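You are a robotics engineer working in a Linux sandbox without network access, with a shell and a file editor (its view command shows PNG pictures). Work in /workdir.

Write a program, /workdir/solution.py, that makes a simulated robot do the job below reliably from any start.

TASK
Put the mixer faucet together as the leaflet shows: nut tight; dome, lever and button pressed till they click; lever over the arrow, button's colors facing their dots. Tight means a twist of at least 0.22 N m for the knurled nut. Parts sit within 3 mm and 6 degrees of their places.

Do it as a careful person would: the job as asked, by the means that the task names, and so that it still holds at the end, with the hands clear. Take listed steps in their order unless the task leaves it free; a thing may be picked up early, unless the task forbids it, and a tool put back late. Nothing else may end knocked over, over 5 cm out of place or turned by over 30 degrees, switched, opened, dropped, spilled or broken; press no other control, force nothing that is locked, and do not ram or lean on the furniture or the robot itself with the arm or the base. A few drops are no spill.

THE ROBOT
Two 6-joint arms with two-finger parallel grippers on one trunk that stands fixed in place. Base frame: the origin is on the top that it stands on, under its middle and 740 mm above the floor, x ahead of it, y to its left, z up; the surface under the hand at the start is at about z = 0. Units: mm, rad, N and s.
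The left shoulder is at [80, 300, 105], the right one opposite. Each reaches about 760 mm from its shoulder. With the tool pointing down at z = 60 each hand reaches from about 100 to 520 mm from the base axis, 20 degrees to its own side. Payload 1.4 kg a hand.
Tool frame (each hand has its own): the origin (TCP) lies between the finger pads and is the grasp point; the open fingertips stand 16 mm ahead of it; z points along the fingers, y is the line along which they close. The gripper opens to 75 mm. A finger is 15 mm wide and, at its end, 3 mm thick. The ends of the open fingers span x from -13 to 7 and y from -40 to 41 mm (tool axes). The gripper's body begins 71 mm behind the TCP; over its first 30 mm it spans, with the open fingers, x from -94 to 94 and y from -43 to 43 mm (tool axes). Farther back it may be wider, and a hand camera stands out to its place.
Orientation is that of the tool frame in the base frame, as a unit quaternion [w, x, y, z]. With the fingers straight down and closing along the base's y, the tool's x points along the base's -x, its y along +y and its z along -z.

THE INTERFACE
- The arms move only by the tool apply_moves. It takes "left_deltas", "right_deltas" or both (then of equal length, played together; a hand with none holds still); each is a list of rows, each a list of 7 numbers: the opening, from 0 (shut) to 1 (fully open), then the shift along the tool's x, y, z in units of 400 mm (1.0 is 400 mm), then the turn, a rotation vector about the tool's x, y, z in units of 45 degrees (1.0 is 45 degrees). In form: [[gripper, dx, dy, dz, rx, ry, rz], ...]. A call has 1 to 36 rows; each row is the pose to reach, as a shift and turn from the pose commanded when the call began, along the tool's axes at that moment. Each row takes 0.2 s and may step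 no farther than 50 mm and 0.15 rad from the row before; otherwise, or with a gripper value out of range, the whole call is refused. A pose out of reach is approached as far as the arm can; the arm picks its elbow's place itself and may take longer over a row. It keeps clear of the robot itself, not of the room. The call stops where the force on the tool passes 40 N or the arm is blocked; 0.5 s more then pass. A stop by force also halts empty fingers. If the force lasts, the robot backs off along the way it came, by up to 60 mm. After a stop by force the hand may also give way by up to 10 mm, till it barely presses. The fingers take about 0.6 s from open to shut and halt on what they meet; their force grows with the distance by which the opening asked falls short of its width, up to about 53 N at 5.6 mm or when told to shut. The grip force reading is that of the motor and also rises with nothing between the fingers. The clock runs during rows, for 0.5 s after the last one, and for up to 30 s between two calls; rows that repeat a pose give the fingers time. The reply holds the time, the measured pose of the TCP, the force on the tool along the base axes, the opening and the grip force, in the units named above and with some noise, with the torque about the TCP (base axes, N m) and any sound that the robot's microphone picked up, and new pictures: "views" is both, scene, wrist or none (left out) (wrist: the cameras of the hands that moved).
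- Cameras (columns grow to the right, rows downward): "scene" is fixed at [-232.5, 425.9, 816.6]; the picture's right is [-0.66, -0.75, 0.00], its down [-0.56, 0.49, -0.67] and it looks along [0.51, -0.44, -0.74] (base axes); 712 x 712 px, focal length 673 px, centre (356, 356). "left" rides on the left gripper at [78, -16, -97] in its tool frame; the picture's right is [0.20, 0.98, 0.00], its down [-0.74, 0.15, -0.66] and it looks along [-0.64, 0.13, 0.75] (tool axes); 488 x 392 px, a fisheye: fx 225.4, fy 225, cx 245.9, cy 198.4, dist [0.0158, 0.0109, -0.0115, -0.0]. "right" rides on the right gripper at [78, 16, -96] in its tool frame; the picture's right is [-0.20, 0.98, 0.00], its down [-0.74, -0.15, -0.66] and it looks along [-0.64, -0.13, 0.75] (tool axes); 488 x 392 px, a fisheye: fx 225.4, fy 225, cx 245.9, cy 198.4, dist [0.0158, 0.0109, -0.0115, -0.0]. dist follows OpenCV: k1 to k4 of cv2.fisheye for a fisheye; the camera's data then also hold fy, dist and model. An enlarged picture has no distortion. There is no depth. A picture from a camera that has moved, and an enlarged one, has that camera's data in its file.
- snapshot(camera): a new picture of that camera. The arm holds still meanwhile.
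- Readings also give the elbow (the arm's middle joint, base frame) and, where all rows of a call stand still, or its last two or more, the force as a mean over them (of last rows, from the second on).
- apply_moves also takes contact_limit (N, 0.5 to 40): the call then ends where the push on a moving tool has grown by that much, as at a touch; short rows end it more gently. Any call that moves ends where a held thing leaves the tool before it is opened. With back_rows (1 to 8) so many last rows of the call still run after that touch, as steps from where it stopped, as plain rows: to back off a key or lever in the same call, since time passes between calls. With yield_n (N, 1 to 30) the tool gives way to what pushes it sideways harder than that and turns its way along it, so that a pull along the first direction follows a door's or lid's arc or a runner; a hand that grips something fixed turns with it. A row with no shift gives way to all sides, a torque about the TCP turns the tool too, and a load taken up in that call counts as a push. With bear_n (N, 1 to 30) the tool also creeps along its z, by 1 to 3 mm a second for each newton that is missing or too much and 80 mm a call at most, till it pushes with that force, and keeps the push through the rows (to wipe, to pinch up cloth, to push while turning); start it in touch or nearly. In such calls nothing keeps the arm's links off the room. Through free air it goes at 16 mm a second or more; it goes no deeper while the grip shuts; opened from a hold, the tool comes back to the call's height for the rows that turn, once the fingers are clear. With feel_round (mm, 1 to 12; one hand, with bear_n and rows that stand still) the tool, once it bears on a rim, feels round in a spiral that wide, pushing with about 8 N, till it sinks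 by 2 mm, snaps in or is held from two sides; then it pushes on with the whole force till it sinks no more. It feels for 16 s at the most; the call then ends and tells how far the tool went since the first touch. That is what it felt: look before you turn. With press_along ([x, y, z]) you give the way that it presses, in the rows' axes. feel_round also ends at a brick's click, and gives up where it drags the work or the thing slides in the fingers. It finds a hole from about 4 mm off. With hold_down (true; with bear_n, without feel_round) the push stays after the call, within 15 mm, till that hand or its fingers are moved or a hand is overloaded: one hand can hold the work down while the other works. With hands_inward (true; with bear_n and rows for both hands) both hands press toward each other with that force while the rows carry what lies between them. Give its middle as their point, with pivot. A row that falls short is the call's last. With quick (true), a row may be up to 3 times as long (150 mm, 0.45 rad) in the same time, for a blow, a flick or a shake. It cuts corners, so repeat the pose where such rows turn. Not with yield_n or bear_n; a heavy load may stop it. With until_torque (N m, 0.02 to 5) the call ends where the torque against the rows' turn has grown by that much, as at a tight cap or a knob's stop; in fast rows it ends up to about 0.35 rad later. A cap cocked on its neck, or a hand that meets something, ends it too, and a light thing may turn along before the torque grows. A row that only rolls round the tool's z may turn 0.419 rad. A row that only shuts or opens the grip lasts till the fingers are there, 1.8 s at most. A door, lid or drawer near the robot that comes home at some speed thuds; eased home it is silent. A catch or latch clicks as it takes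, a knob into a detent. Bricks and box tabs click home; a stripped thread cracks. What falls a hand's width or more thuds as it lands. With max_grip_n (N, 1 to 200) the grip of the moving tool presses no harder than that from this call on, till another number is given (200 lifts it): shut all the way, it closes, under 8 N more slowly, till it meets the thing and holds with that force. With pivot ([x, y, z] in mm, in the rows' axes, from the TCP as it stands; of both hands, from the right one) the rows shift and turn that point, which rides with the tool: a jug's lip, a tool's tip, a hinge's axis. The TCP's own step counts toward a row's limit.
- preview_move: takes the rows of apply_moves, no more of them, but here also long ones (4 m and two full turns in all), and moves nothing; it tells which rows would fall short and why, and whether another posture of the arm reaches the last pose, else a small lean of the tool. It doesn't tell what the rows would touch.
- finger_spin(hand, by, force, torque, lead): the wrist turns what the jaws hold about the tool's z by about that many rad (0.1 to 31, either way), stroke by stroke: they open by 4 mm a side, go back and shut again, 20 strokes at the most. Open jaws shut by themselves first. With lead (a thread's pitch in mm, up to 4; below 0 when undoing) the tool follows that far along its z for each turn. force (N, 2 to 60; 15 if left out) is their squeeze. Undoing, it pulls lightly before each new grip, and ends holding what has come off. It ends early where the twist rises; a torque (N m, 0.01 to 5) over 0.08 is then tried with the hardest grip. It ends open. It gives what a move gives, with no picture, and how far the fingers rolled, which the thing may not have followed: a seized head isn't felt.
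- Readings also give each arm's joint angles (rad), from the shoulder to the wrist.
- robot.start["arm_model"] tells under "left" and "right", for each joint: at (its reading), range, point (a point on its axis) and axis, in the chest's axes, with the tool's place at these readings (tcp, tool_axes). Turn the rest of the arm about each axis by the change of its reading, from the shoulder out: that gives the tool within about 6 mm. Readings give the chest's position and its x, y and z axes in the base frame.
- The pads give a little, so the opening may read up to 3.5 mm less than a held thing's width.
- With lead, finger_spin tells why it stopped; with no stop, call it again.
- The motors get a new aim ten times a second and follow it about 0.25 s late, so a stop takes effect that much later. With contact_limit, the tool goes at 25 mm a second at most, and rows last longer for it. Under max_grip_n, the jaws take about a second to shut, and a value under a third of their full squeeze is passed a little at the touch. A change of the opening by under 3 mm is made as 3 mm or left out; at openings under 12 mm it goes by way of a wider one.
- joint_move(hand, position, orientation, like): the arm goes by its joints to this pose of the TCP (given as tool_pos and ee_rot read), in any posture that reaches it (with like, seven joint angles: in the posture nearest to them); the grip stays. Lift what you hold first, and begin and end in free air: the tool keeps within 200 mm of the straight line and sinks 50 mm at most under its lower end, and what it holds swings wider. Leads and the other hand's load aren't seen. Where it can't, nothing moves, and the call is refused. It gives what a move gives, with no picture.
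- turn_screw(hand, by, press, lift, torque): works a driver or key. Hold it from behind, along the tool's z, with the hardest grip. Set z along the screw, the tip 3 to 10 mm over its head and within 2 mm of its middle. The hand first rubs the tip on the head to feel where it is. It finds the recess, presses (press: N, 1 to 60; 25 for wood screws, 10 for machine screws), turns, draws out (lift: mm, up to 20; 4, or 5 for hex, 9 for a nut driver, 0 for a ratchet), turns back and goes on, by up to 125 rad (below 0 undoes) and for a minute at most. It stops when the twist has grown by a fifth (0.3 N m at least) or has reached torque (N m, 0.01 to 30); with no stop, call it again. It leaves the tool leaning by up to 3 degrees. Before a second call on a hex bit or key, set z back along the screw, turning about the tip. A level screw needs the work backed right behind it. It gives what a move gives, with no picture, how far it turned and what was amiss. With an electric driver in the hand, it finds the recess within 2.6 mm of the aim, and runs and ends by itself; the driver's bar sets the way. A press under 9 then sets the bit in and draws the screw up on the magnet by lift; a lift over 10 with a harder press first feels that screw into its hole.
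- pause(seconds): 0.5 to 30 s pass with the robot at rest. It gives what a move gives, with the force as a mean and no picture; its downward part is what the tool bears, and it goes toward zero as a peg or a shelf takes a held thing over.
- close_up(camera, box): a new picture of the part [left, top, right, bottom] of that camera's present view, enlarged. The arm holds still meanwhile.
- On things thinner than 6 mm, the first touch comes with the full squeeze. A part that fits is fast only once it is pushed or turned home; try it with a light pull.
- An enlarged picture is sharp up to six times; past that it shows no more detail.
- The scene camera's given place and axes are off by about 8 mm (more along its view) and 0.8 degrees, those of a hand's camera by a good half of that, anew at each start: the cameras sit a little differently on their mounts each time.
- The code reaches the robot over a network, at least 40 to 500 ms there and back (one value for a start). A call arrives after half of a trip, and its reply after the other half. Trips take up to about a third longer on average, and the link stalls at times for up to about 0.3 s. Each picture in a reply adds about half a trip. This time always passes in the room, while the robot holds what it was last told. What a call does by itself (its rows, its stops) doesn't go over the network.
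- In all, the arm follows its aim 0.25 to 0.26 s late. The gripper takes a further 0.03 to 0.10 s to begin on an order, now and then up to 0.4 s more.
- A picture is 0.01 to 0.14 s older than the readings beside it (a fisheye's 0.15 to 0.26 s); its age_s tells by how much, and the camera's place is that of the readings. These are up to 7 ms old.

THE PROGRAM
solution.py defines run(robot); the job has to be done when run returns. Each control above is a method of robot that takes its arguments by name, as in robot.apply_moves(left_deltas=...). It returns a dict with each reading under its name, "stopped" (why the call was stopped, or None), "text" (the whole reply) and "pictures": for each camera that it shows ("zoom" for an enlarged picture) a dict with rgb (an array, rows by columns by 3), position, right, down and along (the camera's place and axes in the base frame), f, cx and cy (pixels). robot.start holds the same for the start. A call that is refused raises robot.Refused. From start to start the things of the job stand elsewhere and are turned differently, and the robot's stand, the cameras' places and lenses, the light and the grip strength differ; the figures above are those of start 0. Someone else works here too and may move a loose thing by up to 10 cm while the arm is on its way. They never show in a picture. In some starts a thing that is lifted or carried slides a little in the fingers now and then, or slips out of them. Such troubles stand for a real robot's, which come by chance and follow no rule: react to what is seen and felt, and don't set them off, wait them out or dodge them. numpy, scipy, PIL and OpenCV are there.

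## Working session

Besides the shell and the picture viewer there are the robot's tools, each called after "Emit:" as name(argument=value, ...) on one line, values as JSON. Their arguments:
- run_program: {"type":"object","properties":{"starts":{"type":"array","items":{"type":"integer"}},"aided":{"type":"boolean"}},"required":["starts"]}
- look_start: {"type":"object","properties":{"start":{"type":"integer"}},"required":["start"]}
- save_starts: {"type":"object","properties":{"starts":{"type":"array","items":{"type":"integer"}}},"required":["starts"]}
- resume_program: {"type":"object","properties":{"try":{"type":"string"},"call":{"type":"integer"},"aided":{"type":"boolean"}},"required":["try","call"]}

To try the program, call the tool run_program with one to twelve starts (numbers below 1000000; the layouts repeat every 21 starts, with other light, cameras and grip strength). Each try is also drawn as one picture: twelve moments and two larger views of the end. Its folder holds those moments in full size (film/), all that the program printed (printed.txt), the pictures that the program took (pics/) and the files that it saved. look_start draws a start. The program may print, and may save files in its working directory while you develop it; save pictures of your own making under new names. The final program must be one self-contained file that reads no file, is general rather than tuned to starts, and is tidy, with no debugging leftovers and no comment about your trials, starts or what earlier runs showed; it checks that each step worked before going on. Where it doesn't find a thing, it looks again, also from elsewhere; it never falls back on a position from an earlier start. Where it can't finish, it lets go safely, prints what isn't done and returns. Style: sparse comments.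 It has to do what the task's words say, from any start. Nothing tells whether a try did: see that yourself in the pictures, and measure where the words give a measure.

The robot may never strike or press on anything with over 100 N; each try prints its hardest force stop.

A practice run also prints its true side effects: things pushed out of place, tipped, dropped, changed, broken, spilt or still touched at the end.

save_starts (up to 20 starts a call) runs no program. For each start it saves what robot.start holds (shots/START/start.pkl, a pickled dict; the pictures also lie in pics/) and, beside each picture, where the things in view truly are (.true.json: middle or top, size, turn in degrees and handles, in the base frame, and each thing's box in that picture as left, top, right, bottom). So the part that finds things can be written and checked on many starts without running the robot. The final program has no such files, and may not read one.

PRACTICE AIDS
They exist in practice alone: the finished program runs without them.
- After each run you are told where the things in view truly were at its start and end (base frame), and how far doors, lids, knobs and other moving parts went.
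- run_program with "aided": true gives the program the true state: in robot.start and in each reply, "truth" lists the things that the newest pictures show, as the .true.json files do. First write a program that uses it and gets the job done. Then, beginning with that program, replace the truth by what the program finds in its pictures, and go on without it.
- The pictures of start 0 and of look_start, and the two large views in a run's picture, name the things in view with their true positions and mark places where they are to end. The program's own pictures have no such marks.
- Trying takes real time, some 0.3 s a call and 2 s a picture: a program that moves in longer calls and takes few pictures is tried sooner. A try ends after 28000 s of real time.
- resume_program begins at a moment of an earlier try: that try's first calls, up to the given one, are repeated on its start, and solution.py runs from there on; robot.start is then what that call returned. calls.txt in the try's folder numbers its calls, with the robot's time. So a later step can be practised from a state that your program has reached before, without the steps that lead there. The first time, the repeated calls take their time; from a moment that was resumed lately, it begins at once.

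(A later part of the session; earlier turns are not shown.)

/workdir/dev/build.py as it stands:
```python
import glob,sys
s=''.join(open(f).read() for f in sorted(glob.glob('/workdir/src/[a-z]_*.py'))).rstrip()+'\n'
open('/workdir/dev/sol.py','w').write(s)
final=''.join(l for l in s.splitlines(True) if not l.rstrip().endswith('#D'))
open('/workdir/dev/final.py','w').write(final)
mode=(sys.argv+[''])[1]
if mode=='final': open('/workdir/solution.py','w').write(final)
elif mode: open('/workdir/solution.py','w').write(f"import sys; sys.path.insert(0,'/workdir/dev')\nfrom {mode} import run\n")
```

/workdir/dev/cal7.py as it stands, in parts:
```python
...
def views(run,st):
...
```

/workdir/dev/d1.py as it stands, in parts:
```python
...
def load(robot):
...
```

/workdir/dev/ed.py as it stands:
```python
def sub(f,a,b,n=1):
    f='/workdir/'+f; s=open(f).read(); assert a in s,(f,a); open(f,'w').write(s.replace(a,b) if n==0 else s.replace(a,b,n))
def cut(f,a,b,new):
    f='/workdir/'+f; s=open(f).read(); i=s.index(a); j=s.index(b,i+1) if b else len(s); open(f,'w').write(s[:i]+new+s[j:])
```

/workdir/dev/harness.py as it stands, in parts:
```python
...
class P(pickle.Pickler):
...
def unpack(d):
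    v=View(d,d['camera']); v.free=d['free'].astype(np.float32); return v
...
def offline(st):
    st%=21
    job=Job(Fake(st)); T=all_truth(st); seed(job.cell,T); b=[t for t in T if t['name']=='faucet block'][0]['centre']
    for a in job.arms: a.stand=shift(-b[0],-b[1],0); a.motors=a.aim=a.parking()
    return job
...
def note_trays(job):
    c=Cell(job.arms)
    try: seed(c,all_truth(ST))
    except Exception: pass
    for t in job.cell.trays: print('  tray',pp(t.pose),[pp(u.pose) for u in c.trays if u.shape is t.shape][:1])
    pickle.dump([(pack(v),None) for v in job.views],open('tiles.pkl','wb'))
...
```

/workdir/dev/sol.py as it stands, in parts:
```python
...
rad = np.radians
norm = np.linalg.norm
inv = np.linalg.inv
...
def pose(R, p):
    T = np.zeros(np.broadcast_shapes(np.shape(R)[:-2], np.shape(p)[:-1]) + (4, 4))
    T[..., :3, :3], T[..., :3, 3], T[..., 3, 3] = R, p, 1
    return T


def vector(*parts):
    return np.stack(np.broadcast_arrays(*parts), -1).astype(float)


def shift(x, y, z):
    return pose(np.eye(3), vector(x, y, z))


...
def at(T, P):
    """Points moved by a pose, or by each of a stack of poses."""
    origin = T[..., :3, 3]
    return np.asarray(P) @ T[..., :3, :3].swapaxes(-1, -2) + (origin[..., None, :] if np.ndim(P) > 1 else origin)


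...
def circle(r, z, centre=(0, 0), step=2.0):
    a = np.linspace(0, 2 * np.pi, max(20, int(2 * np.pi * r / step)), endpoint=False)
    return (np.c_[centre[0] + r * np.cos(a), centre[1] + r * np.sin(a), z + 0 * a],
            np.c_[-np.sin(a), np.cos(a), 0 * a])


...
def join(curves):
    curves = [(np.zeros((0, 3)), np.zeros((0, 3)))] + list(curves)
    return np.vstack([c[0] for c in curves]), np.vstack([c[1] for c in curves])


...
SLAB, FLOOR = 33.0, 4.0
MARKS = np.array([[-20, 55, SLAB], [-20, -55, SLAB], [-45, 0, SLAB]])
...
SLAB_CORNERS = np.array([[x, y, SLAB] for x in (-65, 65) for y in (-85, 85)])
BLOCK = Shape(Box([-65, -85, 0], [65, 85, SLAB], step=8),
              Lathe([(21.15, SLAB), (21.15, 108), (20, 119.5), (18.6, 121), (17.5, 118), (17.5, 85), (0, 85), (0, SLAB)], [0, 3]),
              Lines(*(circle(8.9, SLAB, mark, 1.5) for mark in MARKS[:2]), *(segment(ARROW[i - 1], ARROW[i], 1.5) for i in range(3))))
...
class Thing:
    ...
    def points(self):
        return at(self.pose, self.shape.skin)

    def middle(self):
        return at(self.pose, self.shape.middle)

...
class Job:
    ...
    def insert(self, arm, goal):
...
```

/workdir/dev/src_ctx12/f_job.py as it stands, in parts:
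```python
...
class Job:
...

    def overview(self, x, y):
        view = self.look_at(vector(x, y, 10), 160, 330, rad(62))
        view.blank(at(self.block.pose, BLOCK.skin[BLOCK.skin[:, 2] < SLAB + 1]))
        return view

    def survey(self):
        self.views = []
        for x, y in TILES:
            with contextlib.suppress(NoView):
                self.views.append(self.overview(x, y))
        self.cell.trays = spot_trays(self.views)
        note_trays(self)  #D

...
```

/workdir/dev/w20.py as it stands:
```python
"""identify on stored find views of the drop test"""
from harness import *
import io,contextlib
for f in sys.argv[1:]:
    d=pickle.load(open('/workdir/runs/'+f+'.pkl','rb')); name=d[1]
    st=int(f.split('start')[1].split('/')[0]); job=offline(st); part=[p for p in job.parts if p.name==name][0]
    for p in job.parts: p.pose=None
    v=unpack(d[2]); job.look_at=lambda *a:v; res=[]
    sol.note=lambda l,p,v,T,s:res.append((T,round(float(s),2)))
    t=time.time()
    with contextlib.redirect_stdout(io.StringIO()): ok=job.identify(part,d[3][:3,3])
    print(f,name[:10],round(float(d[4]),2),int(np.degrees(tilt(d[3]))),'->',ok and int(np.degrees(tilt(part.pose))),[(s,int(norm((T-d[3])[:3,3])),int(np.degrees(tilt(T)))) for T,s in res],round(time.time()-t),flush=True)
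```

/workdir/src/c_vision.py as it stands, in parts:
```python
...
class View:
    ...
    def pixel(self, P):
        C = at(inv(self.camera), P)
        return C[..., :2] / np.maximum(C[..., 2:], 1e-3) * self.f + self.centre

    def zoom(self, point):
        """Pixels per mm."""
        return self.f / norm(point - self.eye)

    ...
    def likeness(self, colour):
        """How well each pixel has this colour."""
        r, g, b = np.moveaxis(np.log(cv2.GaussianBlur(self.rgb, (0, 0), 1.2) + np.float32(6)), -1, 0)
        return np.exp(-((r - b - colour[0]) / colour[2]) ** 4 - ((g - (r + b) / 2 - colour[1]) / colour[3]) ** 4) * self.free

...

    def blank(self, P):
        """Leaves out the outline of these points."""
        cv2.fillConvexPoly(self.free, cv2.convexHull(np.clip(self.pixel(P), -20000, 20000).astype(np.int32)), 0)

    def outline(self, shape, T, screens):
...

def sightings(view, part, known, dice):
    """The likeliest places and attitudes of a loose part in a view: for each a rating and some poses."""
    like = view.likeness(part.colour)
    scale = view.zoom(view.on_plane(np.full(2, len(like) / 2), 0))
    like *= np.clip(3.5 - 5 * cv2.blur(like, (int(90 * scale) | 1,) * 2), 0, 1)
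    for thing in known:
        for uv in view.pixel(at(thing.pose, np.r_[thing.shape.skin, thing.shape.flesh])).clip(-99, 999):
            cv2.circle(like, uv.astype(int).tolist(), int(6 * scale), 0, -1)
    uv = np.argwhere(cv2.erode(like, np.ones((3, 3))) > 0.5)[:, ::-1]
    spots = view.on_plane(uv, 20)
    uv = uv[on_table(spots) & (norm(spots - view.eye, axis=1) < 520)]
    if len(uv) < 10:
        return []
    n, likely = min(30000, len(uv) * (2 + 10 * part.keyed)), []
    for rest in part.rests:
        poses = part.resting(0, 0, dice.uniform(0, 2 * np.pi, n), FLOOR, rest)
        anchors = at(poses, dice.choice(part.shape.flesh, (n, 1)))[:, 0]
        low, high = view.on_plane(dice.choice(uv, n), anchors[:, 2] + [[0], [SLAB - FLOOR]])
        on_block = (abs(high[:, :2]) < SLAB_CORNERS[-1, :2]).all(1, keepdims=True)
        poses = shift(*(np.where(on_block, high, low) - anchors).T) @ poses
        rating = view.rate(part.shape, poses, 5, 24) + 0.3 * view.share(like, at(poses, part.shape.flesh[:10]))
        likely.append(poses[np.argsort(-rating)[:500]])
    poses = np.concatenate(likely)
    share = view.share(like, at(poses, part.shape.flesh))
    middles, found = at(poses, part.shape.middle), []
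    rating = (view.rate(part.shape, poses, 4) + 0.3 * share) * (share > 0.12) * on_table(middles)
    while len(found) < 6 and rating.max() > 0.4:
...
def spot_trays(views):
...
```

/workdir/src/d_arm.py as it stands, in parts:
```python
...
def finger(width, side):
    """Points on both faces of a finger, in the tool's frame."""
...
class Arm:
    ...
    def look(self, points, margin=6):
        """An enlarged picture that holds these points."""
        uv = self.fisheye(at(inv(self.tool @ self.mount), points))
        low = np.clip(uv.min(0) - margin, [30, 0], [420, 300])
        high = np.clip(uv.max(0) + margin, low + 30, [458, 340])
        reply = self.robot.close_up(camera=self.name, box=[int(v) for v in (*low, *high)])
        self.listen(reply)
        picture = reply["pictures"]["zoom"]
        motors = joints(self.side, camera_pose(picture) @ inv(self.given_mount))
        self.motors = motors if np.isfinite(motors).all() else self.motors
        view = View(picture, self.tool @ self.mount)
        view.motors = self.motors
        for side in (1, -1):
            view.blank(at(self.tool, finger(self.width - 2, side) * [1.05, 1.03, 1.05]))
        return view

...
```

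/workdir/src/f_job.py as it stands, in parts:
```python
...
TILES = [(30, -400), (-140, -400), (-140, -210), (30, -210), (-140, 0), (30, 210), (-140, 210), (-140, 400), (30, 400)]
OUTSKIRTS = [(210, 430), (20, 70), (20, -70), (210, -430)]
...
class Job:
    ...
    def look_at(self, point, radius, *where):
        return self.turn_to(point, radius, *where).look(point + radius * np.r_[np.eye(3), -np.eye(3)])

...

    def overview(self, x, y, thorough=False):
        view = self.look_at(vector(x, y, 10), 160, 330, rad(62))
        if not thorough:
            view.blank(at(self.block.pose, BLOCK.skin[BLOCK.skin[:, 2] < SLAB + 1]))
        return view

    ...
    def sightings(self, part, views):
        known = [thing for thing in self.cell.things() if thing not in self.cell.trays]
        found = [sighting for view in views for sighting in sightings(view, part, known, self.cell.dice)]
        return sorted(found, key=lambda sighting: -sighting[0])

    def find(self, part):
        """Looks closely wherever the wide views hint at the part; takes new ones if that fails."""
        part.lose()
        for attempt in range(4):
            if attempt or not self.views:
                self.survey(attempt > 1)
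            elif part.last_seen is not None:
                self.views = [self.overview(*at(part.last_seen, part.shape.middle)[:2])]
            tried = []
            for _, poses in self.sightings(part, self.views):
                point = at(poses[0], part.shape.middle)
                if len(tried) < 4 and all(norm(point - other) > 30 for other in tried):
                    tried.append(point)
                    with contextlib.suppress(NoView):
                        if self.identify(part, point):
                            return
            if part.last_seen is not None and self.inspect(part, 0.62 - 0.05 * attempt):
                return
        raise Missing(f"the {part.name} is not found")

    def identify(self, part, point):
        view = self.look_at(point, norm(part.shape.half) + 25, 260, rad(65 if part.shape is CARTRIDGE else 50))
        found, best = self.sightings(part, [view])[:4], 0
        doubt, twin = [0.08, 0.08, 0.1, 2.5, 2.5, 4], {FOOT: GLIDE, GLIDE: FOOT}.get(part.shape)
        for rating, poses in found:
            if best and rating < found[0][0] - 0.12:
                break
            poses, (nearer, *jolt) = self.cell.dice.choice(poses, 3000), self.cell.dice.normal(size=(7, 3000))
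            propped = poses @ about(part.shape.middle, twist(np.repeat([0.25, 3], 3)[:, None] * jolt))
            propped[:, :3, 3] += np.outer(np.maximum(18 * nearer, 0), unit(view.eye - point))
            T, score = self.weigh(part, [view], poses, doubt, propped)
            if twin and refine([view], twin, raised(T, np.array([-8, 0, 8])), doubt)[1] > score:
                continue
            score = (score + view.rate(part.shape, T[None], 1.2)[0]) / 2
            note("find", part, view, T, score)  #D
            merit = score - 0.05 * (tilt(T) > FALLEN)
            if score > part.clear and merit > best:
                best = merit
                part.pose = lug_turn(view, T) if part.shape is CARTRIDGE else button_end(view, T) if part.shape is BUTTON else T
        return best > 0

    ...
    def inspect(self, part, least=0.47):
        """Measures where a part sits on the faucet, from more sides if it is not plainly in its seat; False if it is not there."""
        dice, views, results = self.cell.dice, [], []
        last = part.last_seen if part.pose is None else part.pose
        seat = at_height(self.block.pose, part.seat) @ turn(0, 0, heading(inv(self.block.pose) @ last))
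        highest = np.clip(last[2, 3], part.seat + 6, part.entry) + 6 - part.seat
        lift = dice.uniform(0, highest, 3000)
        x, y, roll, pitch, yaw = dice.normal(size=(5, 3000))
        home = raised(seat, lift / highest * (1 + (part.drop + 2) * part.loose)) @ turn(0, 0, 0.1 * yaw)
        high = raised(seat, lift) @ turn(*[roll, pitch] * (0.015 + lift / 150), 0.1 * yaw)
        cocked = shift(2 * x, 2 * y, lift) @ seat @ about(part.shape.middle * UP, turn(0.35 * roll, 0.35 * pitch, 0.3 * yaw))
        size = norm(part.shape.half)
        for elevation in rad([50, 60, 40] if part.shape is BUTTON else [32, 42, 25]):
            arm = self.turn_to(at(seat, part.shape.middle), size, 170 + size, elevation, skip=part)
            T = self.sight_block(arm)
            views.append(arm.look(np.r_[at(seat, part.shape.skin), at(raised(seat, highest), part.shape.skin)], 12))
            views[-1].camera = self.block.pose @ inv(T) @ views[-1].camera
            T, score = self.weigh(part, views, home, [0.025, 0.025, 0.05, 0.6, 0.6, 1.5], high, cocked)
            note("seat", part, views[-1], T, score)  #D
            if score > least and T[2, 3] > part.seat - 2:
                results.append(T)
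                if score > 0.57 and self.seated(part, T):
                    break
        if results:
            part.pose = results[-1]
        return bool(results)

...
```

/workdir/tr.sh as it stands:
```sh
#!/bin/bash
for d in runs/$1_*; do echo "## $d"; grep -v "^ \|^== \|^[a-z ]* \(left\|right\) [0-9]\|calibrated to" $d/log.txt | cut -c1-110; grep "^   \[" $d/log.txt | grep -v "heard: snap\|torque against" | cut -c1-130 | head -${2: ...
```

View /tmp/m.jpg

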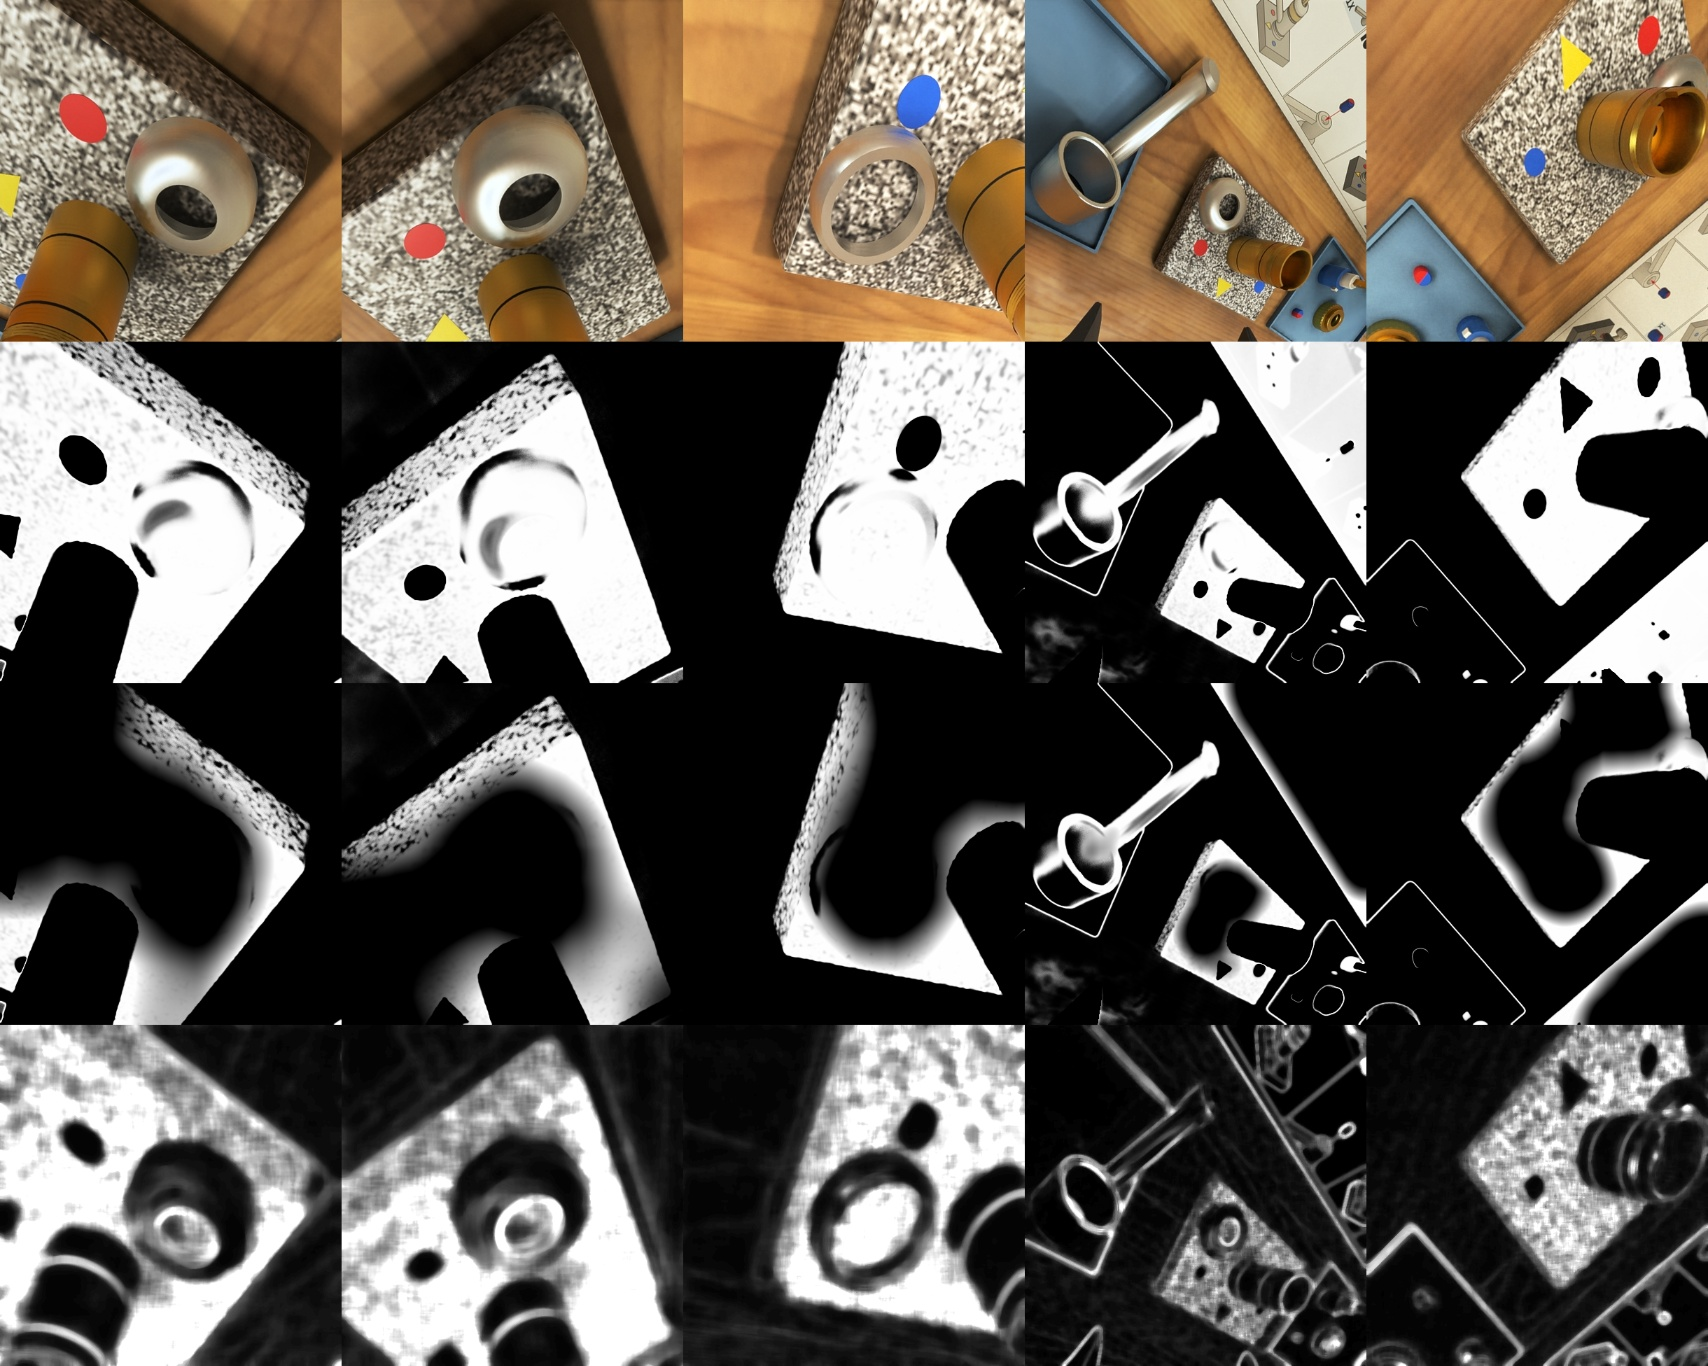

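```bash
cd /workdir/dev; cat > w34.py <<'E'
from harness import *
mode=sys.argv[1]
for run in sys.argv[2:]:
    st=int(run.split('start')[1]); job=offline(st); truth=[(p.shape,p.middle()) for p in job.parts if p.pose is not None]
    for p in job.parts: p.pose=None
    vs=[unpack(d) for d,_ in pickle.load(open(f'/workdir/runs/{run}/tiles.pkl','rb'))]
    if mode=='new':
        for v in vs: cv2.fillConvexPoly(v.free,cv2.convexHull(np.clip(v.pixel(BLOCK.skin[BLOCK.skin[:,2]<SLAB+1]),-20000,20000).astype(np.int32)),1)
    res=[]
    for p in job.parts:
        if p.name[:5]=='upper': continue
        s=job.sightings(p,vs); ms=[m for sh,m in truth if sh is p.shape]
        good=[r for r,P in s if any(norm(at(P[0],p.shape.middle)-m)<30 for m in ms)]
        bad=[r for r,P in s if not any(norm(at(P[0],p.shape.middle)-m)<30 for m in ms) and norm(at(P[0],p.shape.middle)[:2])<120]
        res.append('%s %.2f/%.2f'%(p.name[:4],max(good,default=0),max(bad,default=0)))
    print(mode,run,' '.join(res),flush=True)
E
R=$(for d in ../runs/049_* ../runs/044_*; do n=$(grep -c "^  tray" $d/log.txt); [ "$n" = 2 ] && basename $d; done | head -9); echo $R > /tmp/R; python3 w34.py old $R > /tmp/old.txt
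cat > e1.py <<'E'
from ed import *
sub('src/c_vision.py','''    def blank(self, P):
        """Leaves out the outline of these points."""
        cv2.fillConvexPoly(self.free, cv2.convexHull(np.clip(self.pixel(P), -20000, 20000).astype(np.int32)), 0)
''','''    def hull(self, P):
        """The pixels within the outline of these points."""
        corners = cv2.convexHull(np.clip(self.pixel(P), -20000, 20000).astype(np.int32))
        return cv2.fillConvexPoly(np.zeros_like(self.free), corners, 1) > 0

    def block_pattern(self, T):
        """The pixels that show the speckles and the dots of the block in this pose."""
        slab, scale, grey = self.hull(at(T, BLOCK.skin[BLOCK.skin[:, 2] < SLAB + 1])), self.zoom(T[:3, 3]), self.smooth.mean(-1)
        rough = cv2.medianBlur(np.uint8(np.minimum(10 * abs(grey - cv2.GaussianBlur(grey, (0, 0), 1.5 * scale)), 255)), int(8 * scale) | 1)
        red, blue = (self.hull(at(T, circle(14, SLAB, mark)[0])) for mark in MARKS[:2])
        return slab & ((rough > 0.5 * np.median(rough[slab])) | red | blue) if slab.any() else slab
''')
sub('src/d_arm.py','''            view.blank(at(self.tool, finger(self.width - 2, side) * [1.05, 1.03, 1.05]))''','''            view.free[view.hull(at(self.tool, finger(self.width - 2, side) * [1.05, 1.03, 1.05]))] = 0''')
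sub('src/c_vision.py','''def sightings(view, part, known, dice):''','''def sightings(view, part, block, known, dice):''')
sub('src/c_vision.py','''    like = view.likeness(part.colour)
''','''    like = view.likeness(part.colour) * ~view.block_pattern(block)
''')
sub('src/c_vision.py','''(abs(high[:, :2]) < SLAB_CORNERS''','''(abs(at(inv(block), high)[:, :2]) < SLAB_CORNERS''')
sub('src/f_job.py','sightings(view, part, known, self.cell.dice)','sightings(view, part, self.block.pose, known, self.cell.dice)')
cut('src/f_job.py','    def overview(','    def sightings(','''    def overview(self, x, y):
        return self.look_at(vector(x, y, 10), 160, 330, rad(62))

    def survey(self, tiles):
        self.views = []
        for x, y in tiles:
            with contextlib.suppress(NoView):
                self.views.append(self.overview(x, y))
        self.cell.trays = spot_trays(self.views)
        note_trays(self)  #D

''')
sub('src/f_job.py','self.survey(attempt > 1)','self.survey(TILES + OUTSKIRTS * (attempt > 1))')
sub('src/f_job.py','''if self.identify(part, point):''','''if self.identify(part, point, part.clear - 0.05 * (attempt > 1)):''')
sub('src/f_job.py','''def identify(self, part, point):''','''def identify(self, part, point, least):''')
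sub('src/f_job.py','''if score > part.clear and''','''if score > least and''')
sub('dev/w20.py','job.identify(part,d[3][:3,3])','job.identify(part,d[3][:3,3],part.clear)')
E
python3 e1.py; python3 build.py; python3 w34.py new $R > /tmp/new.txt & python3 w20.py 050_start31/v_013 050_start31/v_017 050_start35/v_030 050_start35/v_016 050_start26/v_032 050_start26/v_033; wait; paste -d'\n' /tmp/old.txt /tmp/new.txt
```

```text
050_start31/v_013 dome 0.37 176 -> 0 [(0.78, 26, 0)] 2
050_start31/v_017 dome 0.35 175 -> 0 [(0.75, 22, 0)] 2
050_start35/v_030 foot ring 0.7 0 -> False [(0.71, 0, 0), (0.53, 10, 179)] 4
050_start35/v_016 foot ring 0.62 0 -> False [(0.65, 3, 0), (0.55, 7, 179)] 3
no truth foot ring
050_start26/v_032 button 0.66 103 -> False [] 0
no truth foot ring
050_start26/v_033 button 0.75 0 -> False [] 0
old 049_start101 foot 1.16/0.00 lowe 1.22/0.00 spou 0.88/0.00 cart 0.92/0.00 nut 1.21/0.00 dome 1.22/0.00 leve 1.10/0.00 butt 1.06/0.00
new 049_start101 foot 1.17/0.00 lowe 1.22/0.00 spou 0.83/0.00 cart 0.87/0.00 nut 1.19/0.00 dome 1.21/0.00 leve 1.09/0.00 butt 1.05/0.00
old 049_start103 foot 1.18/0.00 lowe 1.22/0.00 spou 0.77/0.43 cart 0.90/0.00 nut 1.19/0.00 dome 1.19/0.00 leve 0.94/0.00 butt 1.04/0.00
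new 049_start103 foot 1.18/0.41 lowe 1.21/0.00 spou 0.90/0.00 cart 0.91/0.00 nut 1.17/0.44 dome 1.20/0.00 leve 0.99/0.00 butt 1.03/0.00
no truth foot ring
no truth foot ring
old 049_start89 foot 0.00/0.00 lowe 1.21/0.00 spou 0.74/0.00 cart 0.90/0.00 nut 1.18/0.00 dome 1.18/0.00 leve 1.07/0.00 butt 1.06/0.00
new 049_start89 foot 0.00/0.00 lowe 1.21/0.00 spou 0.69/0.00 cart 0.91/0.00 nut 1.19/0.41 dome 1.18/0.00 leve 1.08/0.00 butt 1.06/0.00
old 049_start90 foot 1.16/0.00 lowe 1.23/0.00 spou 0.70/0.00 cart 0.92/0.00 nut 1.13/0.00 dome 1.21/0.00 leve 0.86/0.00 butt 1.04/0.00
new 049_start90 foot 1.17/0.00 lowe 1.23/0.00 spou 0.72/0.00 cart 0.91/0.00 nut 1.15/0.00 dome 1.21/0.00 leve 0.87/0.00 butt 1.04/0.00
old 049_start91 foot 1.16/0.00 lowe 1.22/0.00 spou 0.78/0.00 cart 0.91/0.00 nut 1.19/0.00 dome 1.21/0.00 leve 1.00/0.00 butt 1.06/0.00
new 049_start91 foot 1.17/0.00 lowe 1.23/0.00 spou 0.83/0.00 cart 0.91/0.00 nut 1.19/0.00 dome 1.22/0.00 leve 0.88/0.00 butt 1.05/0.00
old 049_start92 foot 1.08/0.00 lowe 1.24/0.00 spou 0.74/0.00 cart 0.93/0.00 nut 1.19/0.00 dome 1.18/0.00 leve 1.08/0.00 butt 1.00/0.00
new 049_start92 foot 1.11/0.00 lowe 1.24/0.00 spou 0.72/0.00 cart 0.92/0.00 nut 1.18/0.00 dome 1.19/0.00 leve 1.10/0.00 butt 0.99/0.00
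old 049_start98 foot 1.15/0.00 lowe 1.17/0.00 spou 0.74/0.00 cart 0.94/0.00 nut 1.15/0.00 dome 1.08/0.00 leve 0.97/0.00 butt 0.95/0.00
new 049_start98 foot 1.16/0.00 lowe 1.19/0.42 spou 0.68/0.00 cart 0.95/0.00 nut 1.14/0.00 dome 1.11/0.00 leve 0.99/0.00 butt 0.94/0.00
old 044_start64 foot 1.22/0.00 lowe 1.22/0.00 spou 0.93/0.00 cart 0.91/0.00 nut 1.16/0.00 dome 1.20/0.00 leve 0.90/0.00 butt 0.77/0.00
new 044_start64 foot 1.22/0.00 lowe 1.22/0.00 spou 0.94/0.00 cart 0.93/0.00 nut 1.15/0.00 dome 1.20/0.00 leve 0.95/0.00 butt 0.76/0.00
old 044_start65 foot 1.21/0.00 lowe 1.26/0.00 spou 0.93/0.41 cart 0.94/0.00 nut 1.19/0.44 dome 1.20/0.00 leve 0.95/0.00 butt 0.91/0.00
new 044_start65 foot 1.21/0.42 lowe 1.26/0.00 spou 0.93/0.41 cart 0.95/0.00 nut 1.21/0.54 dome 1.19/0.00 leve 0.97/0.55 butt 0.91/0.00
```

```bash
cd /workdir/dev; cat > e1.py <<'E'
from ed import *
sub('src/c_vision.py','''        red, blue = (self.hull(at(T, circle(14, SLAB, mark)[0])) for mark in MARKS[:2])
        return slab & ((rough > 0.5 * np.median(rough[slab])) | red | blue) if slab.any() else slab
''','''        dot = self.hull(at(T, circle(14, SLAB, MARKS[0])[0]))
        return slab & ((rough > 0.5 * np.median(rough[slab])) | dot) if slab.any() else slab
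''')
sub('src/c_vision.py','the speckles and the dots of','the speckles and the red dot of')
E
python3 e1.py; python3 build.py full; python3 w20.py 050_start26/v_032 050_start26/v_033; python3 - <<'E'
import sys; sys.path.insert(0,'/workdir/dev')
from harness import *
v=unpack(pickle.load(open('/workdir/runs/049_start87/tiles.pkl','rb'))[0][0])
for z in (0,200,260,275): print(v.block_pattern(shift(60,-236,z)).mean(), v.zoom(vector(60,-236,z)))
for i in range(9):
    v=unpack(pickle.load(open('/workdir/runs/049_start87/tiles.pkl','rb'))[i][0]); print(i,v.hull(BLOCK.skin[BLOCK.skin[:, 2] < SLAB + 1]).mean().round(2),at(inv(v.camera),BLOCK.skin)[:,2].min())
E
```

```text
no truth foot ring
050_start26/v_032 button 0.66 103 -> False [] 0
no truth foot ring
050_start26/v_033 button 0.75 0 -> 0 [(0.76, 0, 0), (0.66, 13, 111)] 3
0.11136119322762698 1.3253513746961436
0.633620834453104 4.692655165183886
0.8265797164740661 19.73317143478629Traceback (most recent call last):
  File "<stdin>", line 4, in <module>
  File "/workdir/dev/sol.py", line 465, in block_pattern
    rough = cv2.medianBlur(np.uint8(np.minimum(10 * abs(grey - cv2.GaussianBlur(grey, (0, 0), 1.5 * scale)), 255)), int(8 * scale) | 1)
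cv2.error: OpenCV(4.12.0) /io/opencv/modules/imgproc/src/median_blur.simd.hpp:242: error: (-215:Assertion failed) k < 16 in function 'medianBlur_8u_O1'
```

```bash
cd /workdir/dev; cat > e1.py <<'E'
from ed import *
sub('src/c_vision.py','''        slab, scale, grey = self.hull(at(T, BLOCK.skin[BLOCK.skin[:, 2] < SLAB + 1])), self.zoom(T[:3, 3]), self.smooth.mean(-1)
        rough = cv2.medianBlur(np.uint8(np.minimum(10 * abs(grey - cv2.GaussianBlur(grey, (0, 0), 1.5 * scale)), 255)), int(8 * scale) | 1)
        dot = self.hull(at(T, circle(14, SLAB, MARKS[0])[0]))
        return slab & ((rough > 0.5 * np.median(rough[slab])) | dot) if slab.any() else slab
''','''        slab, dot = (self.hull(at(T, P)) for P in (BLOCK.skin[BLOCK.skin[:, 2] < SLAB + 1], circle(14, SLAB, MARKS[0])[0]))
        if not slab.any():
            return slab
        scale, grey = min(self.zoom(T[:3, 3]), 10), self.smooth.mean(-1)
        detail = abs(grey - cv2.GaussianBlur(grey, (0, 0), 1.5 * scale))
        rough = cv2.medianBlur(np.uint8(np.minimum(10 * detail, 255)), int(8 * scale) | 1)
        return slab & (dot | (rough > 0.5 * np.median(rough[slab])))
''')
E
python3 e1.py; python3 build.py full; python3 w20.py 050_start31/v_013 050_start26/v_033
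```

```text
050_start31/v_013 dome 0.37 176 -> 0 [(0.78, 26, 0)] 2
no truth foot ring
050_start26/v_033 button 0.75 0 -> 0 [(0.76, 0, 0), (0.66, 13, 111)] 3
```

Emit:
run_program(starts=[105,106,107,108,109,112,114,115], aided=true)

```text
start 105: the program ran to its end; ended at 1543 s after 772 calls; force stops 1, the hardest at 40 N; side effects: none; picture: runs/051_start105/film.png
truly, at the start (base frame, mm): foot ring middle [277.0, 218.0, 10.0], turned -98.0 degrees; glide ring middle [275.0, 394.0, 15.0], turned -94.0 degrees; glide ring middle [269.0, 307.0, 15.0], turned -94.0 degrees; swivel spout middle [354.0, 316.0, 57.0], turned 176.0 degrees; valve cartridge middle [352.0, -236.0, 42.0], turned -66.0 degrees; knurled nut middle [370.0, -310.0, 18.0], turned -92.0 degrees; dome cover middle [367.0, -398.0, 13.0], turned -92.0 degrees; faucet lever middle [253.0, -414.0, 11.0], turned 70.0 degrees; hot and cold button middle [299.0, -345.0, 11.0], turned -63.0 degrees; parts tray middle [311.0, 304.0, 37.0], turned -94.0 degrees; parts tray middle [328.0, -309.0, 11.0], turned -92.0 degrees; faucet block middle [315.0, -13.0, 61.0], turned -90.0 degrees; leaflet middle [572.0, -23.0, 133.0], turned -80.0 degrees
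truly, at the end (base frame, mm): foot ring middle [315.0, -13.0, 38.0], turned -126.0 degrees; glide ring middle [315.0, -13.0, 46.0], turned -126.0 degrees; glide ring middle [315.0, -14.0, 101.0], turned -119.0 degrees; swivel spout middle [255.0, -14.0, 100.0], turned -89.0 degrees; knurled nut middle [315.0, -13.0, 118.0], turned -51.0 degrees; dome cover middle [315.0, -13.0, 134.0], turned -51.0 degrees; faucet lever middle [278.0, -13.0, 159.0], turned -91.0 degrees; hot and cold button middle [315.0, -13.0, 174.0], turned -90.0 degrees; parts tray middle [310.0, 304.0, 37.0], turned -94.0 degrees; parts tray middle [335.0, -302.0, 11.0], turned -92.0 degrees

start 106: the program ran to its end; ended at 1191 s after 604 calls; force stops 0; side effects: none; picture: runs/051_start106/film.png
truly, at the start (base frame, mm): foot ring middle [276.0, 94.0, 10.0], turned -89.0 degrees; glide ring middle [273.0, 270.0, 15.0], turned -89.0 degrees; glide ring middle [275.0, 182.0, 15.0], turned -89.0 degrees; swivel spout middle [359.0, 200.0, 57.0], turned -179.0 degrees; valve cartridge middle [332.0, -302.0, 42.0], turned 35.0 degrees; knurled nut middle [375.0, -382.0, 18.0], turned -65.0 degrees; dome cover middle [362.0, -486.0, 13.0], turned -90.0 degrees; faucet lever middle [243.0, -450.0, 17.0], turned 55.0 degrees; hot and cold button middle [247.0, -522.0, 11.0], turned 51.0 degrees; parts tray middle [317.0, 183.0, 37.0], turned -89.0 degrees; parts tray middle [320.0, -398.0, 11.0], turned -90.0 degrees; leaflet middle [572.0, -195.0, 133.0], turned -85.0 degrees; faucet block middle [315.0, -113.0, 61.0], turned -90.0 degrees
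truly, at the end (base frame, mm): foot ring middle [315.0, -113.0, 38.0], turned -124.0 degrees; glide ring middle [315.0, -113.0, 101.0], turned -166.0 degrees; glide ring middle [315.0, -113.0, 46.0], turned -150.0 degrees; swivel spout middle [255.0, -113.0, 100.0], turned -90.0 degrees; knurled nut middle [315.0, -113.0, 118.0], turned -48.0 degrees; dome cover middle [315.0, -113.0, 134.0], turned -65.0 degrees; faucet lever middle [277.0, -113.0, 159.0], turned -90.0 degrees; hot and cold button middle [315.0, -113.0, 174.0], turned -89.0 degrees; parts tray middle [319.0, -397.0, 11.0], turned -90.0 degrees; parts tray middle [317.0, 183.0, 37.0], turned -89.0 degrees; faucet block middle [315.0, -113.0, 61.0], turned -90.0 degrees; leaflet middle [572.0, -195.0, 133.0], turned -85.0 degrees

start 107: the program ran to its end; ended at 1413 s after 648 calls; force stops 0; side effects: none; picture: runs/051_start107/film.png
truly, at the start (base frame, mm): foot ring middle [294.0, 77.0, 10.0], turned -88.0 degrees; glide ring middle [288.0, 253.0, 15.0], turned -88.0 degrees; glide ring middle [157.0, 306.0, 2.0], turned -25.0 degrees; swivel spout middle [385.0, 150.0, 32.0], turned -81.0 degrees; valve cartridge middle [339.0, -323.0, 42.0], turned 143.0 degrees; knurled nut middle [357.0, -435.0, 18.0], turned -92.0 degrees; dome cover middle [354.0, -523.0, 13.0], turned -92.0 degrees; faucet lever middle [258.0, -447.0, 16.0], turned -23.0 degrees; hot and cold button middle [191.0, -450.0, 7.0], turned 81.0 degrees; parts tray middle [333.0, 167.0, 37.0], turned -88.0 degrees; parts tray middle [315.0, -434.0, 11.0], turned -92.0 degrees; faucet block middle [315.0, -163.0, 61.0], turned -90.0 degrees
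truly, at the end (base frame, mm): foot ring middle [315.0, -163.0, 38.0], turned -61.0 degrees; glide ring middle [315.0, -164.0, 101.0], turned -154.0 degrees; swivel spout middle [255.0, -165.0, 100.0], turned -88.0 degrees; knurled nut middle [315.0, -163.0, 118.0], turned -60.0 degrees; dome cover middle [315.0, -163.0, 134.0], turned -15.0 degrees; faucet lever middle [277.0, -163.0, 159.0], turned -91.0 degrees; hot and cold button middle [314.0, -163.0, 174.0], turned -89.0 degrees; parts tray middle [315.0, -434.0, 11.0], turned -92.0 degrees; faucet block middle [315.0, -163.0, 61.0], turned -90.0 degrees; parts tray middle [333.0, 167.0, 37.0], turned -88.0 degrees; leaflet middle [559.0, -213.0, 133.0], turned -88.0 degrees

start 108: the program ran to its end; ended at 1431 s after 585 calls; force stops 0; side effects: none; picture: runs/051_start108/film.png
truly, at the start (base frame, mm): foot ring middle [247.0, 360.0, 6.0], turned -166.0 degrees; glide ring middle [261.0, 237.0, 15.0], turned -94.0 degrees; glide ring middle [254.0, 149.0, 15.0], turned -94.0 degrees; swivel spout middle [374.0, 232.0, 31.0], turned 155.0 degrees; valve cartridge middle [321.0, -295.0, 42.0], turned 83.0 degrees; knurled nut middle [339.0, -394.0, 18.0], turned -177.0 degrees; dome cover middle [373.0, -489.0, 13.0], turned -123.0 degrees; faucet lever middle [278.0, -451.0, 19.0], turned 0.0 degrees; hot and cold button middle [226.0, -447.0, 7.0], turned 46.0 degrees; parts tray middle [296.0, 146.0, 37.0], turned -94.0 degrees; parts tray middle [320.0, -398.0, 11.0], turned -90.0 degrees; leaflet middle [560.0, -61.0, 133.0], turned -89.0 degrees; faucet block middle [315.0, -113.0, 61.0], turned -90.0 degrees
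truly, at the end (base frame, mm): foot ring middle [315.0, -113.0, 38.0], turned 127.0 degrees; glide ring middle [316.0, -113.0, 101.0], turned -152.0 degrees; glide ring middle [315.0, -113.0, 46.0], turned -165.0 degrees; swivel spout middle [255.0, -113.0, 100.0], turned -90.0 degrees; knurled nut middle [315.0, -113.0, 118.0], turned 151.0 degrees; dome cover middle [315.0, -113.0, 134.0], turned -93.0 degrees; faucet lever middle [277.0, -113.0, 159.0], turned -90.0 degrees; hot and cold button middle [315.0, -113.0, 174.0], turned -90.0 degrees; parts tray middle [320.0, -398.0, 11.0], turned -90.0 degrees; parts tray middle [294.0, 147.0, 37.0], turned -94.0 degrees; faucet block middle [315.0, -113.0, 61.0], turned -90.0 degrees

start 109: the program ran to its end; ended at 1682 s after 847 calls; force stops 0; side effects: none; picture: runs/051_start109/film.png
truly, at the start (base frame, mm): foot ring middle [177.0, 396.0, 6.0], turned 97.0 degrees; glide ring middle [294.0, 435.0, 15.0], turned -92.0 degrees; glide ring middle [292.0, 347.0, 15.0], turned -92.0 degrees; swivel spout middle [376.0, 360.0, 57.0], turned 178.0 degrees; valve cartridge middle [333.0, -116.0, 42.0], turned -146.0 degrees; knurled nut middle [363.0, -198.0, 18.0], turned -87.0 degrees; dome cover middle [368.0, -286.0, 13.0], turned -87.0 degrees; faucet lever middle [235.0, -137.0, 12.0], turned -125.0 degrees; hot and cold button middle [111.0, -180.0, 7.0], turned 58.0 degrees; parts tray middle [334.0, 346.0, 37.0], turned -92.0 degrees; parts tray middle [321.0, -201.0, 11.0], turned -87.0 degrees; leaflet middle [542.0, 150.0, 133.0], turned -90.0 degrees; faucet block middle [315.0, 87.0, 61.0], turned -90.0 degrees
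truly, at the end (base frame, mm): foot ring middle [315.0, 87.0, 38.0], turned -29.0 degrees; glide ring middle [315.0, 87.0, 46.0], turned -118.0 degrees; glide ring middle [315.0, 88.0, 101.0], turned -90.0 degrees; swivel spout middle [255.0, 88.0, 100.0], turned -90.0 degrees; knurled nut middle [315.0, 87.0, 118.0], turned -61.0 degrees; dome cover middle [315.0, 87.0, 134.0], turned -80.0 degrees; faucet lever middle [277.0, 89.0, 159.0], turned -92.0 degrees; hot and cold button middle [315.0, 87.0, 174.0], turned -90.0 degrees; parts tray middle [334.0, 346.0, 37.0], turned -92.0 degrees; parts tray middle [321.0, -201.0, 11.0], turned -86.0 degrees; faucet block middle [315.0, 87.0, 61.0], turned -90.0 degrees; leaflet middle [542.0, 150.0, 133.0], turned -90.0 degrees

start 112: the program ran to its end; ended at 1316 s after 695 calls; force stops 0; side effects: none; picture: runs/051_start112/film.png
truly, at the start (base frame, mm): foot ring middle [170.0, 84.0, 6.0], turned 100.0 degrees; glide ring middle [278.0, 260.0, 15.0], turned -90.0 degrees; glide ring middle [278.0, 172.0, 15.0], turned -90.0 degrees; swivel spout middle [397.0, 244.0, 30.0], turned -40.0 degrees; valve cartridge middle [321.0, -299.0, 42.0], turned 70.0 degrees; knurled nut middle [346.0, -383.0, 18.0], turned -92.0 degrees; dome cover middle [342.0, -470.0, 13.0], turned -92.0 degrees; faucet lever middle [223.0, -414.0, 11.0], turned 59.0 degrees; hot and cold button middle [237.0, -489.0, 11.0], turned -110.0 degrees; parts tray middle [320.0, 172.0, 37.0], turned -90.0 degrees; parts tray middle [304.0, -381.0, 11.0], turned -92.0 degrees; faucet block middle [315.0, -113.0, 61.0], turned -90.0 degrees
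truly, at the end (base frame, mm): foot ring middle [315.0, -113.0, 38.0], turned 29.0 degrees; glide ring middle [315.0, -113.0, 101.0], turned -169.0 degrees; glide ring middle [316.0, -113.0, 46.0], turned -150.0 degrees; swivel spout middle [255.0, -112.0, 100.0], turned -91.0 degrees; knurled nut middle [315.0, -113.0, 118.0], turned -50.0 degrees; dome cover middle [315.0, -113.0, 134.0], turned -93.0 degrees; faucet lever middle [277.0, -112.0, 159.0], turned -91.0 degrees; hot and cold button middle [315.0, -113.0, 174.0], turned -90.0 degrees; parts tray middle [304.0, -381.0, 11.0], turned -92.0 degrees; parts tray middle [320.0, 172.0, 37.0], turned -90.0 degrees; faucet block middle [315.0, -113.0, 61.0], turned -90.0 degrees; leaflet middle [566.0, -169.0, 133.0], turned -84.0 degrees

start 114: the program ran to its end; ended at 1167 s after 549 calls; force stops 0; side effects: none; picture: runs/051_start114/film.png
truly, at the start (base frame, mm): foot ring middle [225.0, 356.0, 6.0], turned 55.0 degrees; glide ring middle [278.0, 260.0, 15.0], turned -90.0 degrees; glide ring middle [278.0, 172.0, 15.0], turned -90.0 degrees; swivel spout middle [364.0, 84.0, 31.0], turned 1.0 degrees; valve cartridge middle [337.0, -322.0, 42.0], turned -162.0 degrees; knurled nut middle [362.0, -398.0, 18.0], turned -90.0 degrees; dome cover middle [362.0, -486.0, 13.0], turned -90.0 degrees; faucet lever middle [278.0, -451.0, 19.0], turned 0.0 degrees; hot and cold button middle [198.0, -374.0, 7.0], turned -87.0 degrees; parts tray middle [320.0, 172.0, 37.0], turned -90.0 degrees; parts tray middle [320.0, -398.0, 11.0], turned -90.0 degrees; faucet block middle [315.0, -113.0, 61.0], turned -90.0 degrees
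truly, at the end (base frame, mm): foot ring middle [315.0, -113.0, 38.0], turned -85.0 degrees; glide ring middle [315.0, -114.0, 101.0], turned -152.0 degrees; glide ring middle [316.0, -113.0, 46.0], turned -150.0 degrees; swivel spout middle [255.0, -113.0, 100.0], turned -90.0 degrees; knurled nut middle [315.0, -113.0, 118.0], turned -80.0 degrees; dome cover middle [315.0, -113.0, 134.0], turned -10.0 degrees; faucet lever middle [277.0, -113.0, 159.0], turned -91.0 degrees; hot and cold button middle [315.0, -113.0, 174.0], turned -90.0 degrees; parts tray middle [320.0, -398.0, 11.0], turned -90.0 degrees; parts tray middle [320.0, 172.0, 37.0], turned -90.0 degrees; faucet block middle [315.0, -113.0, 61.0], turned -90.0 degrees; leaflet middle [550.0, -207.0, 133.0], turned -85.0 degrees

start 115: the program ran to its end; ended at 1197 s after 634 calls; force stops 0; side effects: none; picture: runs/051_start115/film.png
truly, at the start (base frame, mm): foot ring middle [137.0, 199.0, 6.0], turned -52.0 degrees; glide ring middle [278.0, 260.0, 15.0], turned -90.0 degrees; glide ring middle [278.0, 172.0, 15.0], turned -90.0 degrees; swivel spout middle [341.0, 52.0, 31.0], turned 65.0 degrees; valve cartridge middle [372.0, -313.0, 42.0], turned -94.0 degrees; knurled nut middle [319.0, -377.0, 18.0], turned -87.0 degrees; dome cover middle [322.0, -472.0, 13.0], turned -48.0 degrees; faucet lever middle [229.0, -450.0, 12.0], turned 23.0 degrees; hot and cold button middle [296.0, -300.0, 11.0], turned 4.0 degrees; parts tray middle [320.0, 172.0, 37.0], turned -90.0 degrees; parts tray middle [325.0, -398.0, 11.0], turned -94.0 degrees; leaflet middle [561.0, -179.0, 133.0], turned -93.0 degrees; faucet block middle [315.0, -113.0, 61.0], turned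 -90.0 degrees
truly, at the end (base frame, mm): foot ring middle [315.0, -113.0, 38.0], turned -134.0 degrees; glide ring middle [315.0, -113.0, 101.0], turned -159.0 degrees; glide ring middle [315.0, -113.0, 46.0], turned -164.0 degrees; swivel spout middle [255.0, -113.0, 100.0], turned -91.0 degrees; knurled nut middle [315.0, -113.0, 118.0], turned -7.0 degrees; dome cover middle [315.0, -113.0, 134.0], turned 4.0 degrees; faucet lever middle [277.0, -113.0, 159.0], turned -91.0 degrees; hot and cold button middle [315.0, -113.0, 174.0], turned -91.0 degrees; parts tray middle [325.0, -398.0, 11.0], turned -94.0 degrees; parts tray middle [320.0, 172.0, 37.0], turned -90.0 degrees; faucet block middle [315.0, -113.0, 61.0], turned -90.0 degrees; leaflet middle [561.0, -179.0, 133.0], turned -93.0 degrees
```

```bash
cd /workdir; ./tr.sh 051; grep -n "stopped in\|force" runs/051_start105/log.txt | cut -c1-250; grep -A3 "truth" runs/051_start107/log.txt | grep truth | cut -c1-200
```

```text
## runs/051_start105
spout: no hand can move the spout
button: the fingers missed the button
The button does not click.
The faucet is assembled.
END 1542.7 3436.2666339874268
   [451] stopped in row 20 (right hand): the torque grew by the amount asked; the commanded pose is now the measured one
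   [457] stopped in row 15 (right hand): the torque grew by the amount asked; the commanded pose is now the measured one
   [615] stopped in row 1 (right hand): the force on the tool passed its limit at 40 N (the readings are from after the stop); the
## runs/051_start106
The faucet is assembled.
END 1190.9 2863.075024366379
   [374] stopped in row 27 (right hand): the torque grew by the amount asked; the commanded pose is now the measured one
   [378] stopped in row 11 (right hand): the torque grew by the amount asked; the commanded pose is now the measured one
## runs/051_start107
lower glide ring: the left hand does not get down
The faucet is assembled.
END 1412.8 2969.013355255127
   [146] left hand out of reach, approached as far as the arm can: row 2 (row 2: the arm would meet the robot's body; short by 13.
   [456] stopped in row 21 (right hand): the torque grew by the amount asked; the commanded pose is now the measured one
   [462] stopped in row 6 (right hand): the torque grew by the amount asked; the commanded pose is now the measured one
## runs/051_start108
nut: the nut is no longer there
The faucet is assembled.
END 1430.4 3010.367256641388
   [379] stopped in row 19 (right hand): the torque grew by the amount asked; the commanded pose is now the measured one
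   [383] stopped in row 12 (right hand): the torque grew by the amount asked; the commanded pose is now the measured one
## runs/051_start109
button: the left hand does not get down
The faucet is assembled.
END 1682.2 3589.545660972595
   [405] stopped in row 24 (left hand): the torque grew by the amount asked; the commanded pose is now the measured one
   [410] stopped in row 5 (left hand): the torque grew by the amount asked; the commanded pose is now the measured one
   [659] left hand out of reach, approached as far as the arm can: row 1 (row 1: the arm would meet the robot's body; short by 21.
   [660] left hand out of reach, approached as far as the arm can: row 1 (row 1: the arm would meet the robot's body; short by 26.
   [718] right hand out of reach, approached as far as the arm can: row 1 (row 1: the arm would meet the robot's body; short by 3.
## runs/051_start112
foot ring: the foot ring is no longer there
button: the fingers missed the button
The faucet is assembled.
END 1315.7 2916.2564854621887
   [428] stopped in row 28 (right hand): the torque grew by the amount asked; the commanded pose is now the measured one
   [434] stopped in row 10 (right hand): the torque grew by the amount asked; the commanded pose is now the measured one
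## runs/051_start114
foot ring: the foot ring is no longer there
The faucet is assembled.
END 1166.8 2718.277270078659
   [368] stopped in row 25 (right hand): the torque grew by the amount asked; the commanded pose is now the measured one
   [374] stopped in row 3 (right hand): the torque grew by the amount asked; the commanded pose is now the measured one
## runs/051_start115
foot ring: the foot ring is no longer there
The faucet is assembled.
END 1197.4 2627.575774669647
   [421] stopped in row 24 (right hand): the torque grew by the amount asked; the commanded pose is now the measured one
   [427] stopped in row 4 (right hand): the torque grew by the amount asked; the commanded pose is now the measured one
238:   [451] stopped in row 20 (right hand): the torque grew by the amount asked; the commanded pose is now the measured one
239:  stroke 75.7 stopped in row 20 (right hand): the torque grew by the amount asked; the commanded pose is now the measured one [-0.08, 0.04, -0.08] 52.0
240:   [457] stopped in row 15 (right hand): the torque grew by the amount asked; the commanded pose is now the measured one
241:  stroke 16.8 stopped in row 15 (right hand): the torque grew by the amount asked; the commanded pose is now the measured one [-0.05, 0.03, 0.01] 52.2
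319:   [615] stopped in row 1 (right hand): the force on the tool passed its limit at 40 N (the readings are from after the stop); the commanded pose is now the measured one
  truth [('oot ring', [315.0, -163.0, 39.0], -61.0, 0), ('et block', [315.0, -163.0, 61.0], -90.0, 0)]
  truth [('ide ring', [288.0, 253.0, 15.0], -88.0, 0), ('ide ring', [315.0, -163.0, 46.0], -51.0, 0), ('et block', [315.0, -163.0, 61.0], -90.0, 0)]
  truth [('el spout', [255.0, -164.0, 100.0], -89.0, 2), ('et block', [315.0, -163.0, 61.0], -90.0, 0)]
  truth [('ide ring', [315.0, -164.0, 101.0], -155.0, 2), ('ide ring', [315.0, -163.0, 46.0], -51.0, 0), ('et block', [315.0, -163.0, 61.0], -90.0, 0)]
  truth [('artridge', [313.0, -163.0, 123.0], -90.0, 0), ('et block', [315.0, -163.0, 61.0], -90.0, 0)]
  truth [('rled nut', [315.0, -163.0, 118.0], -60.0, 0), ('et block', [315.0, -163.0, 61.0], -90.0, 0)]
  truth [('me cover', [315.0, -163.0, 134.0], -15.0, 0), ('et block', [315.0, -163.0, 61.0], -90.0, 0)]
  truth [('et lever', [277.0, -163.0, 159.0], -91.0, 0), ('et block', [315.0, -163.0, 61.0], -90.0, 0)]
  truth [('d button', [314.0, -163.0, 174.0], -89.0, 0), ('et block', [315.0, -163.0, 61.0], -90.0, 0)]
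```

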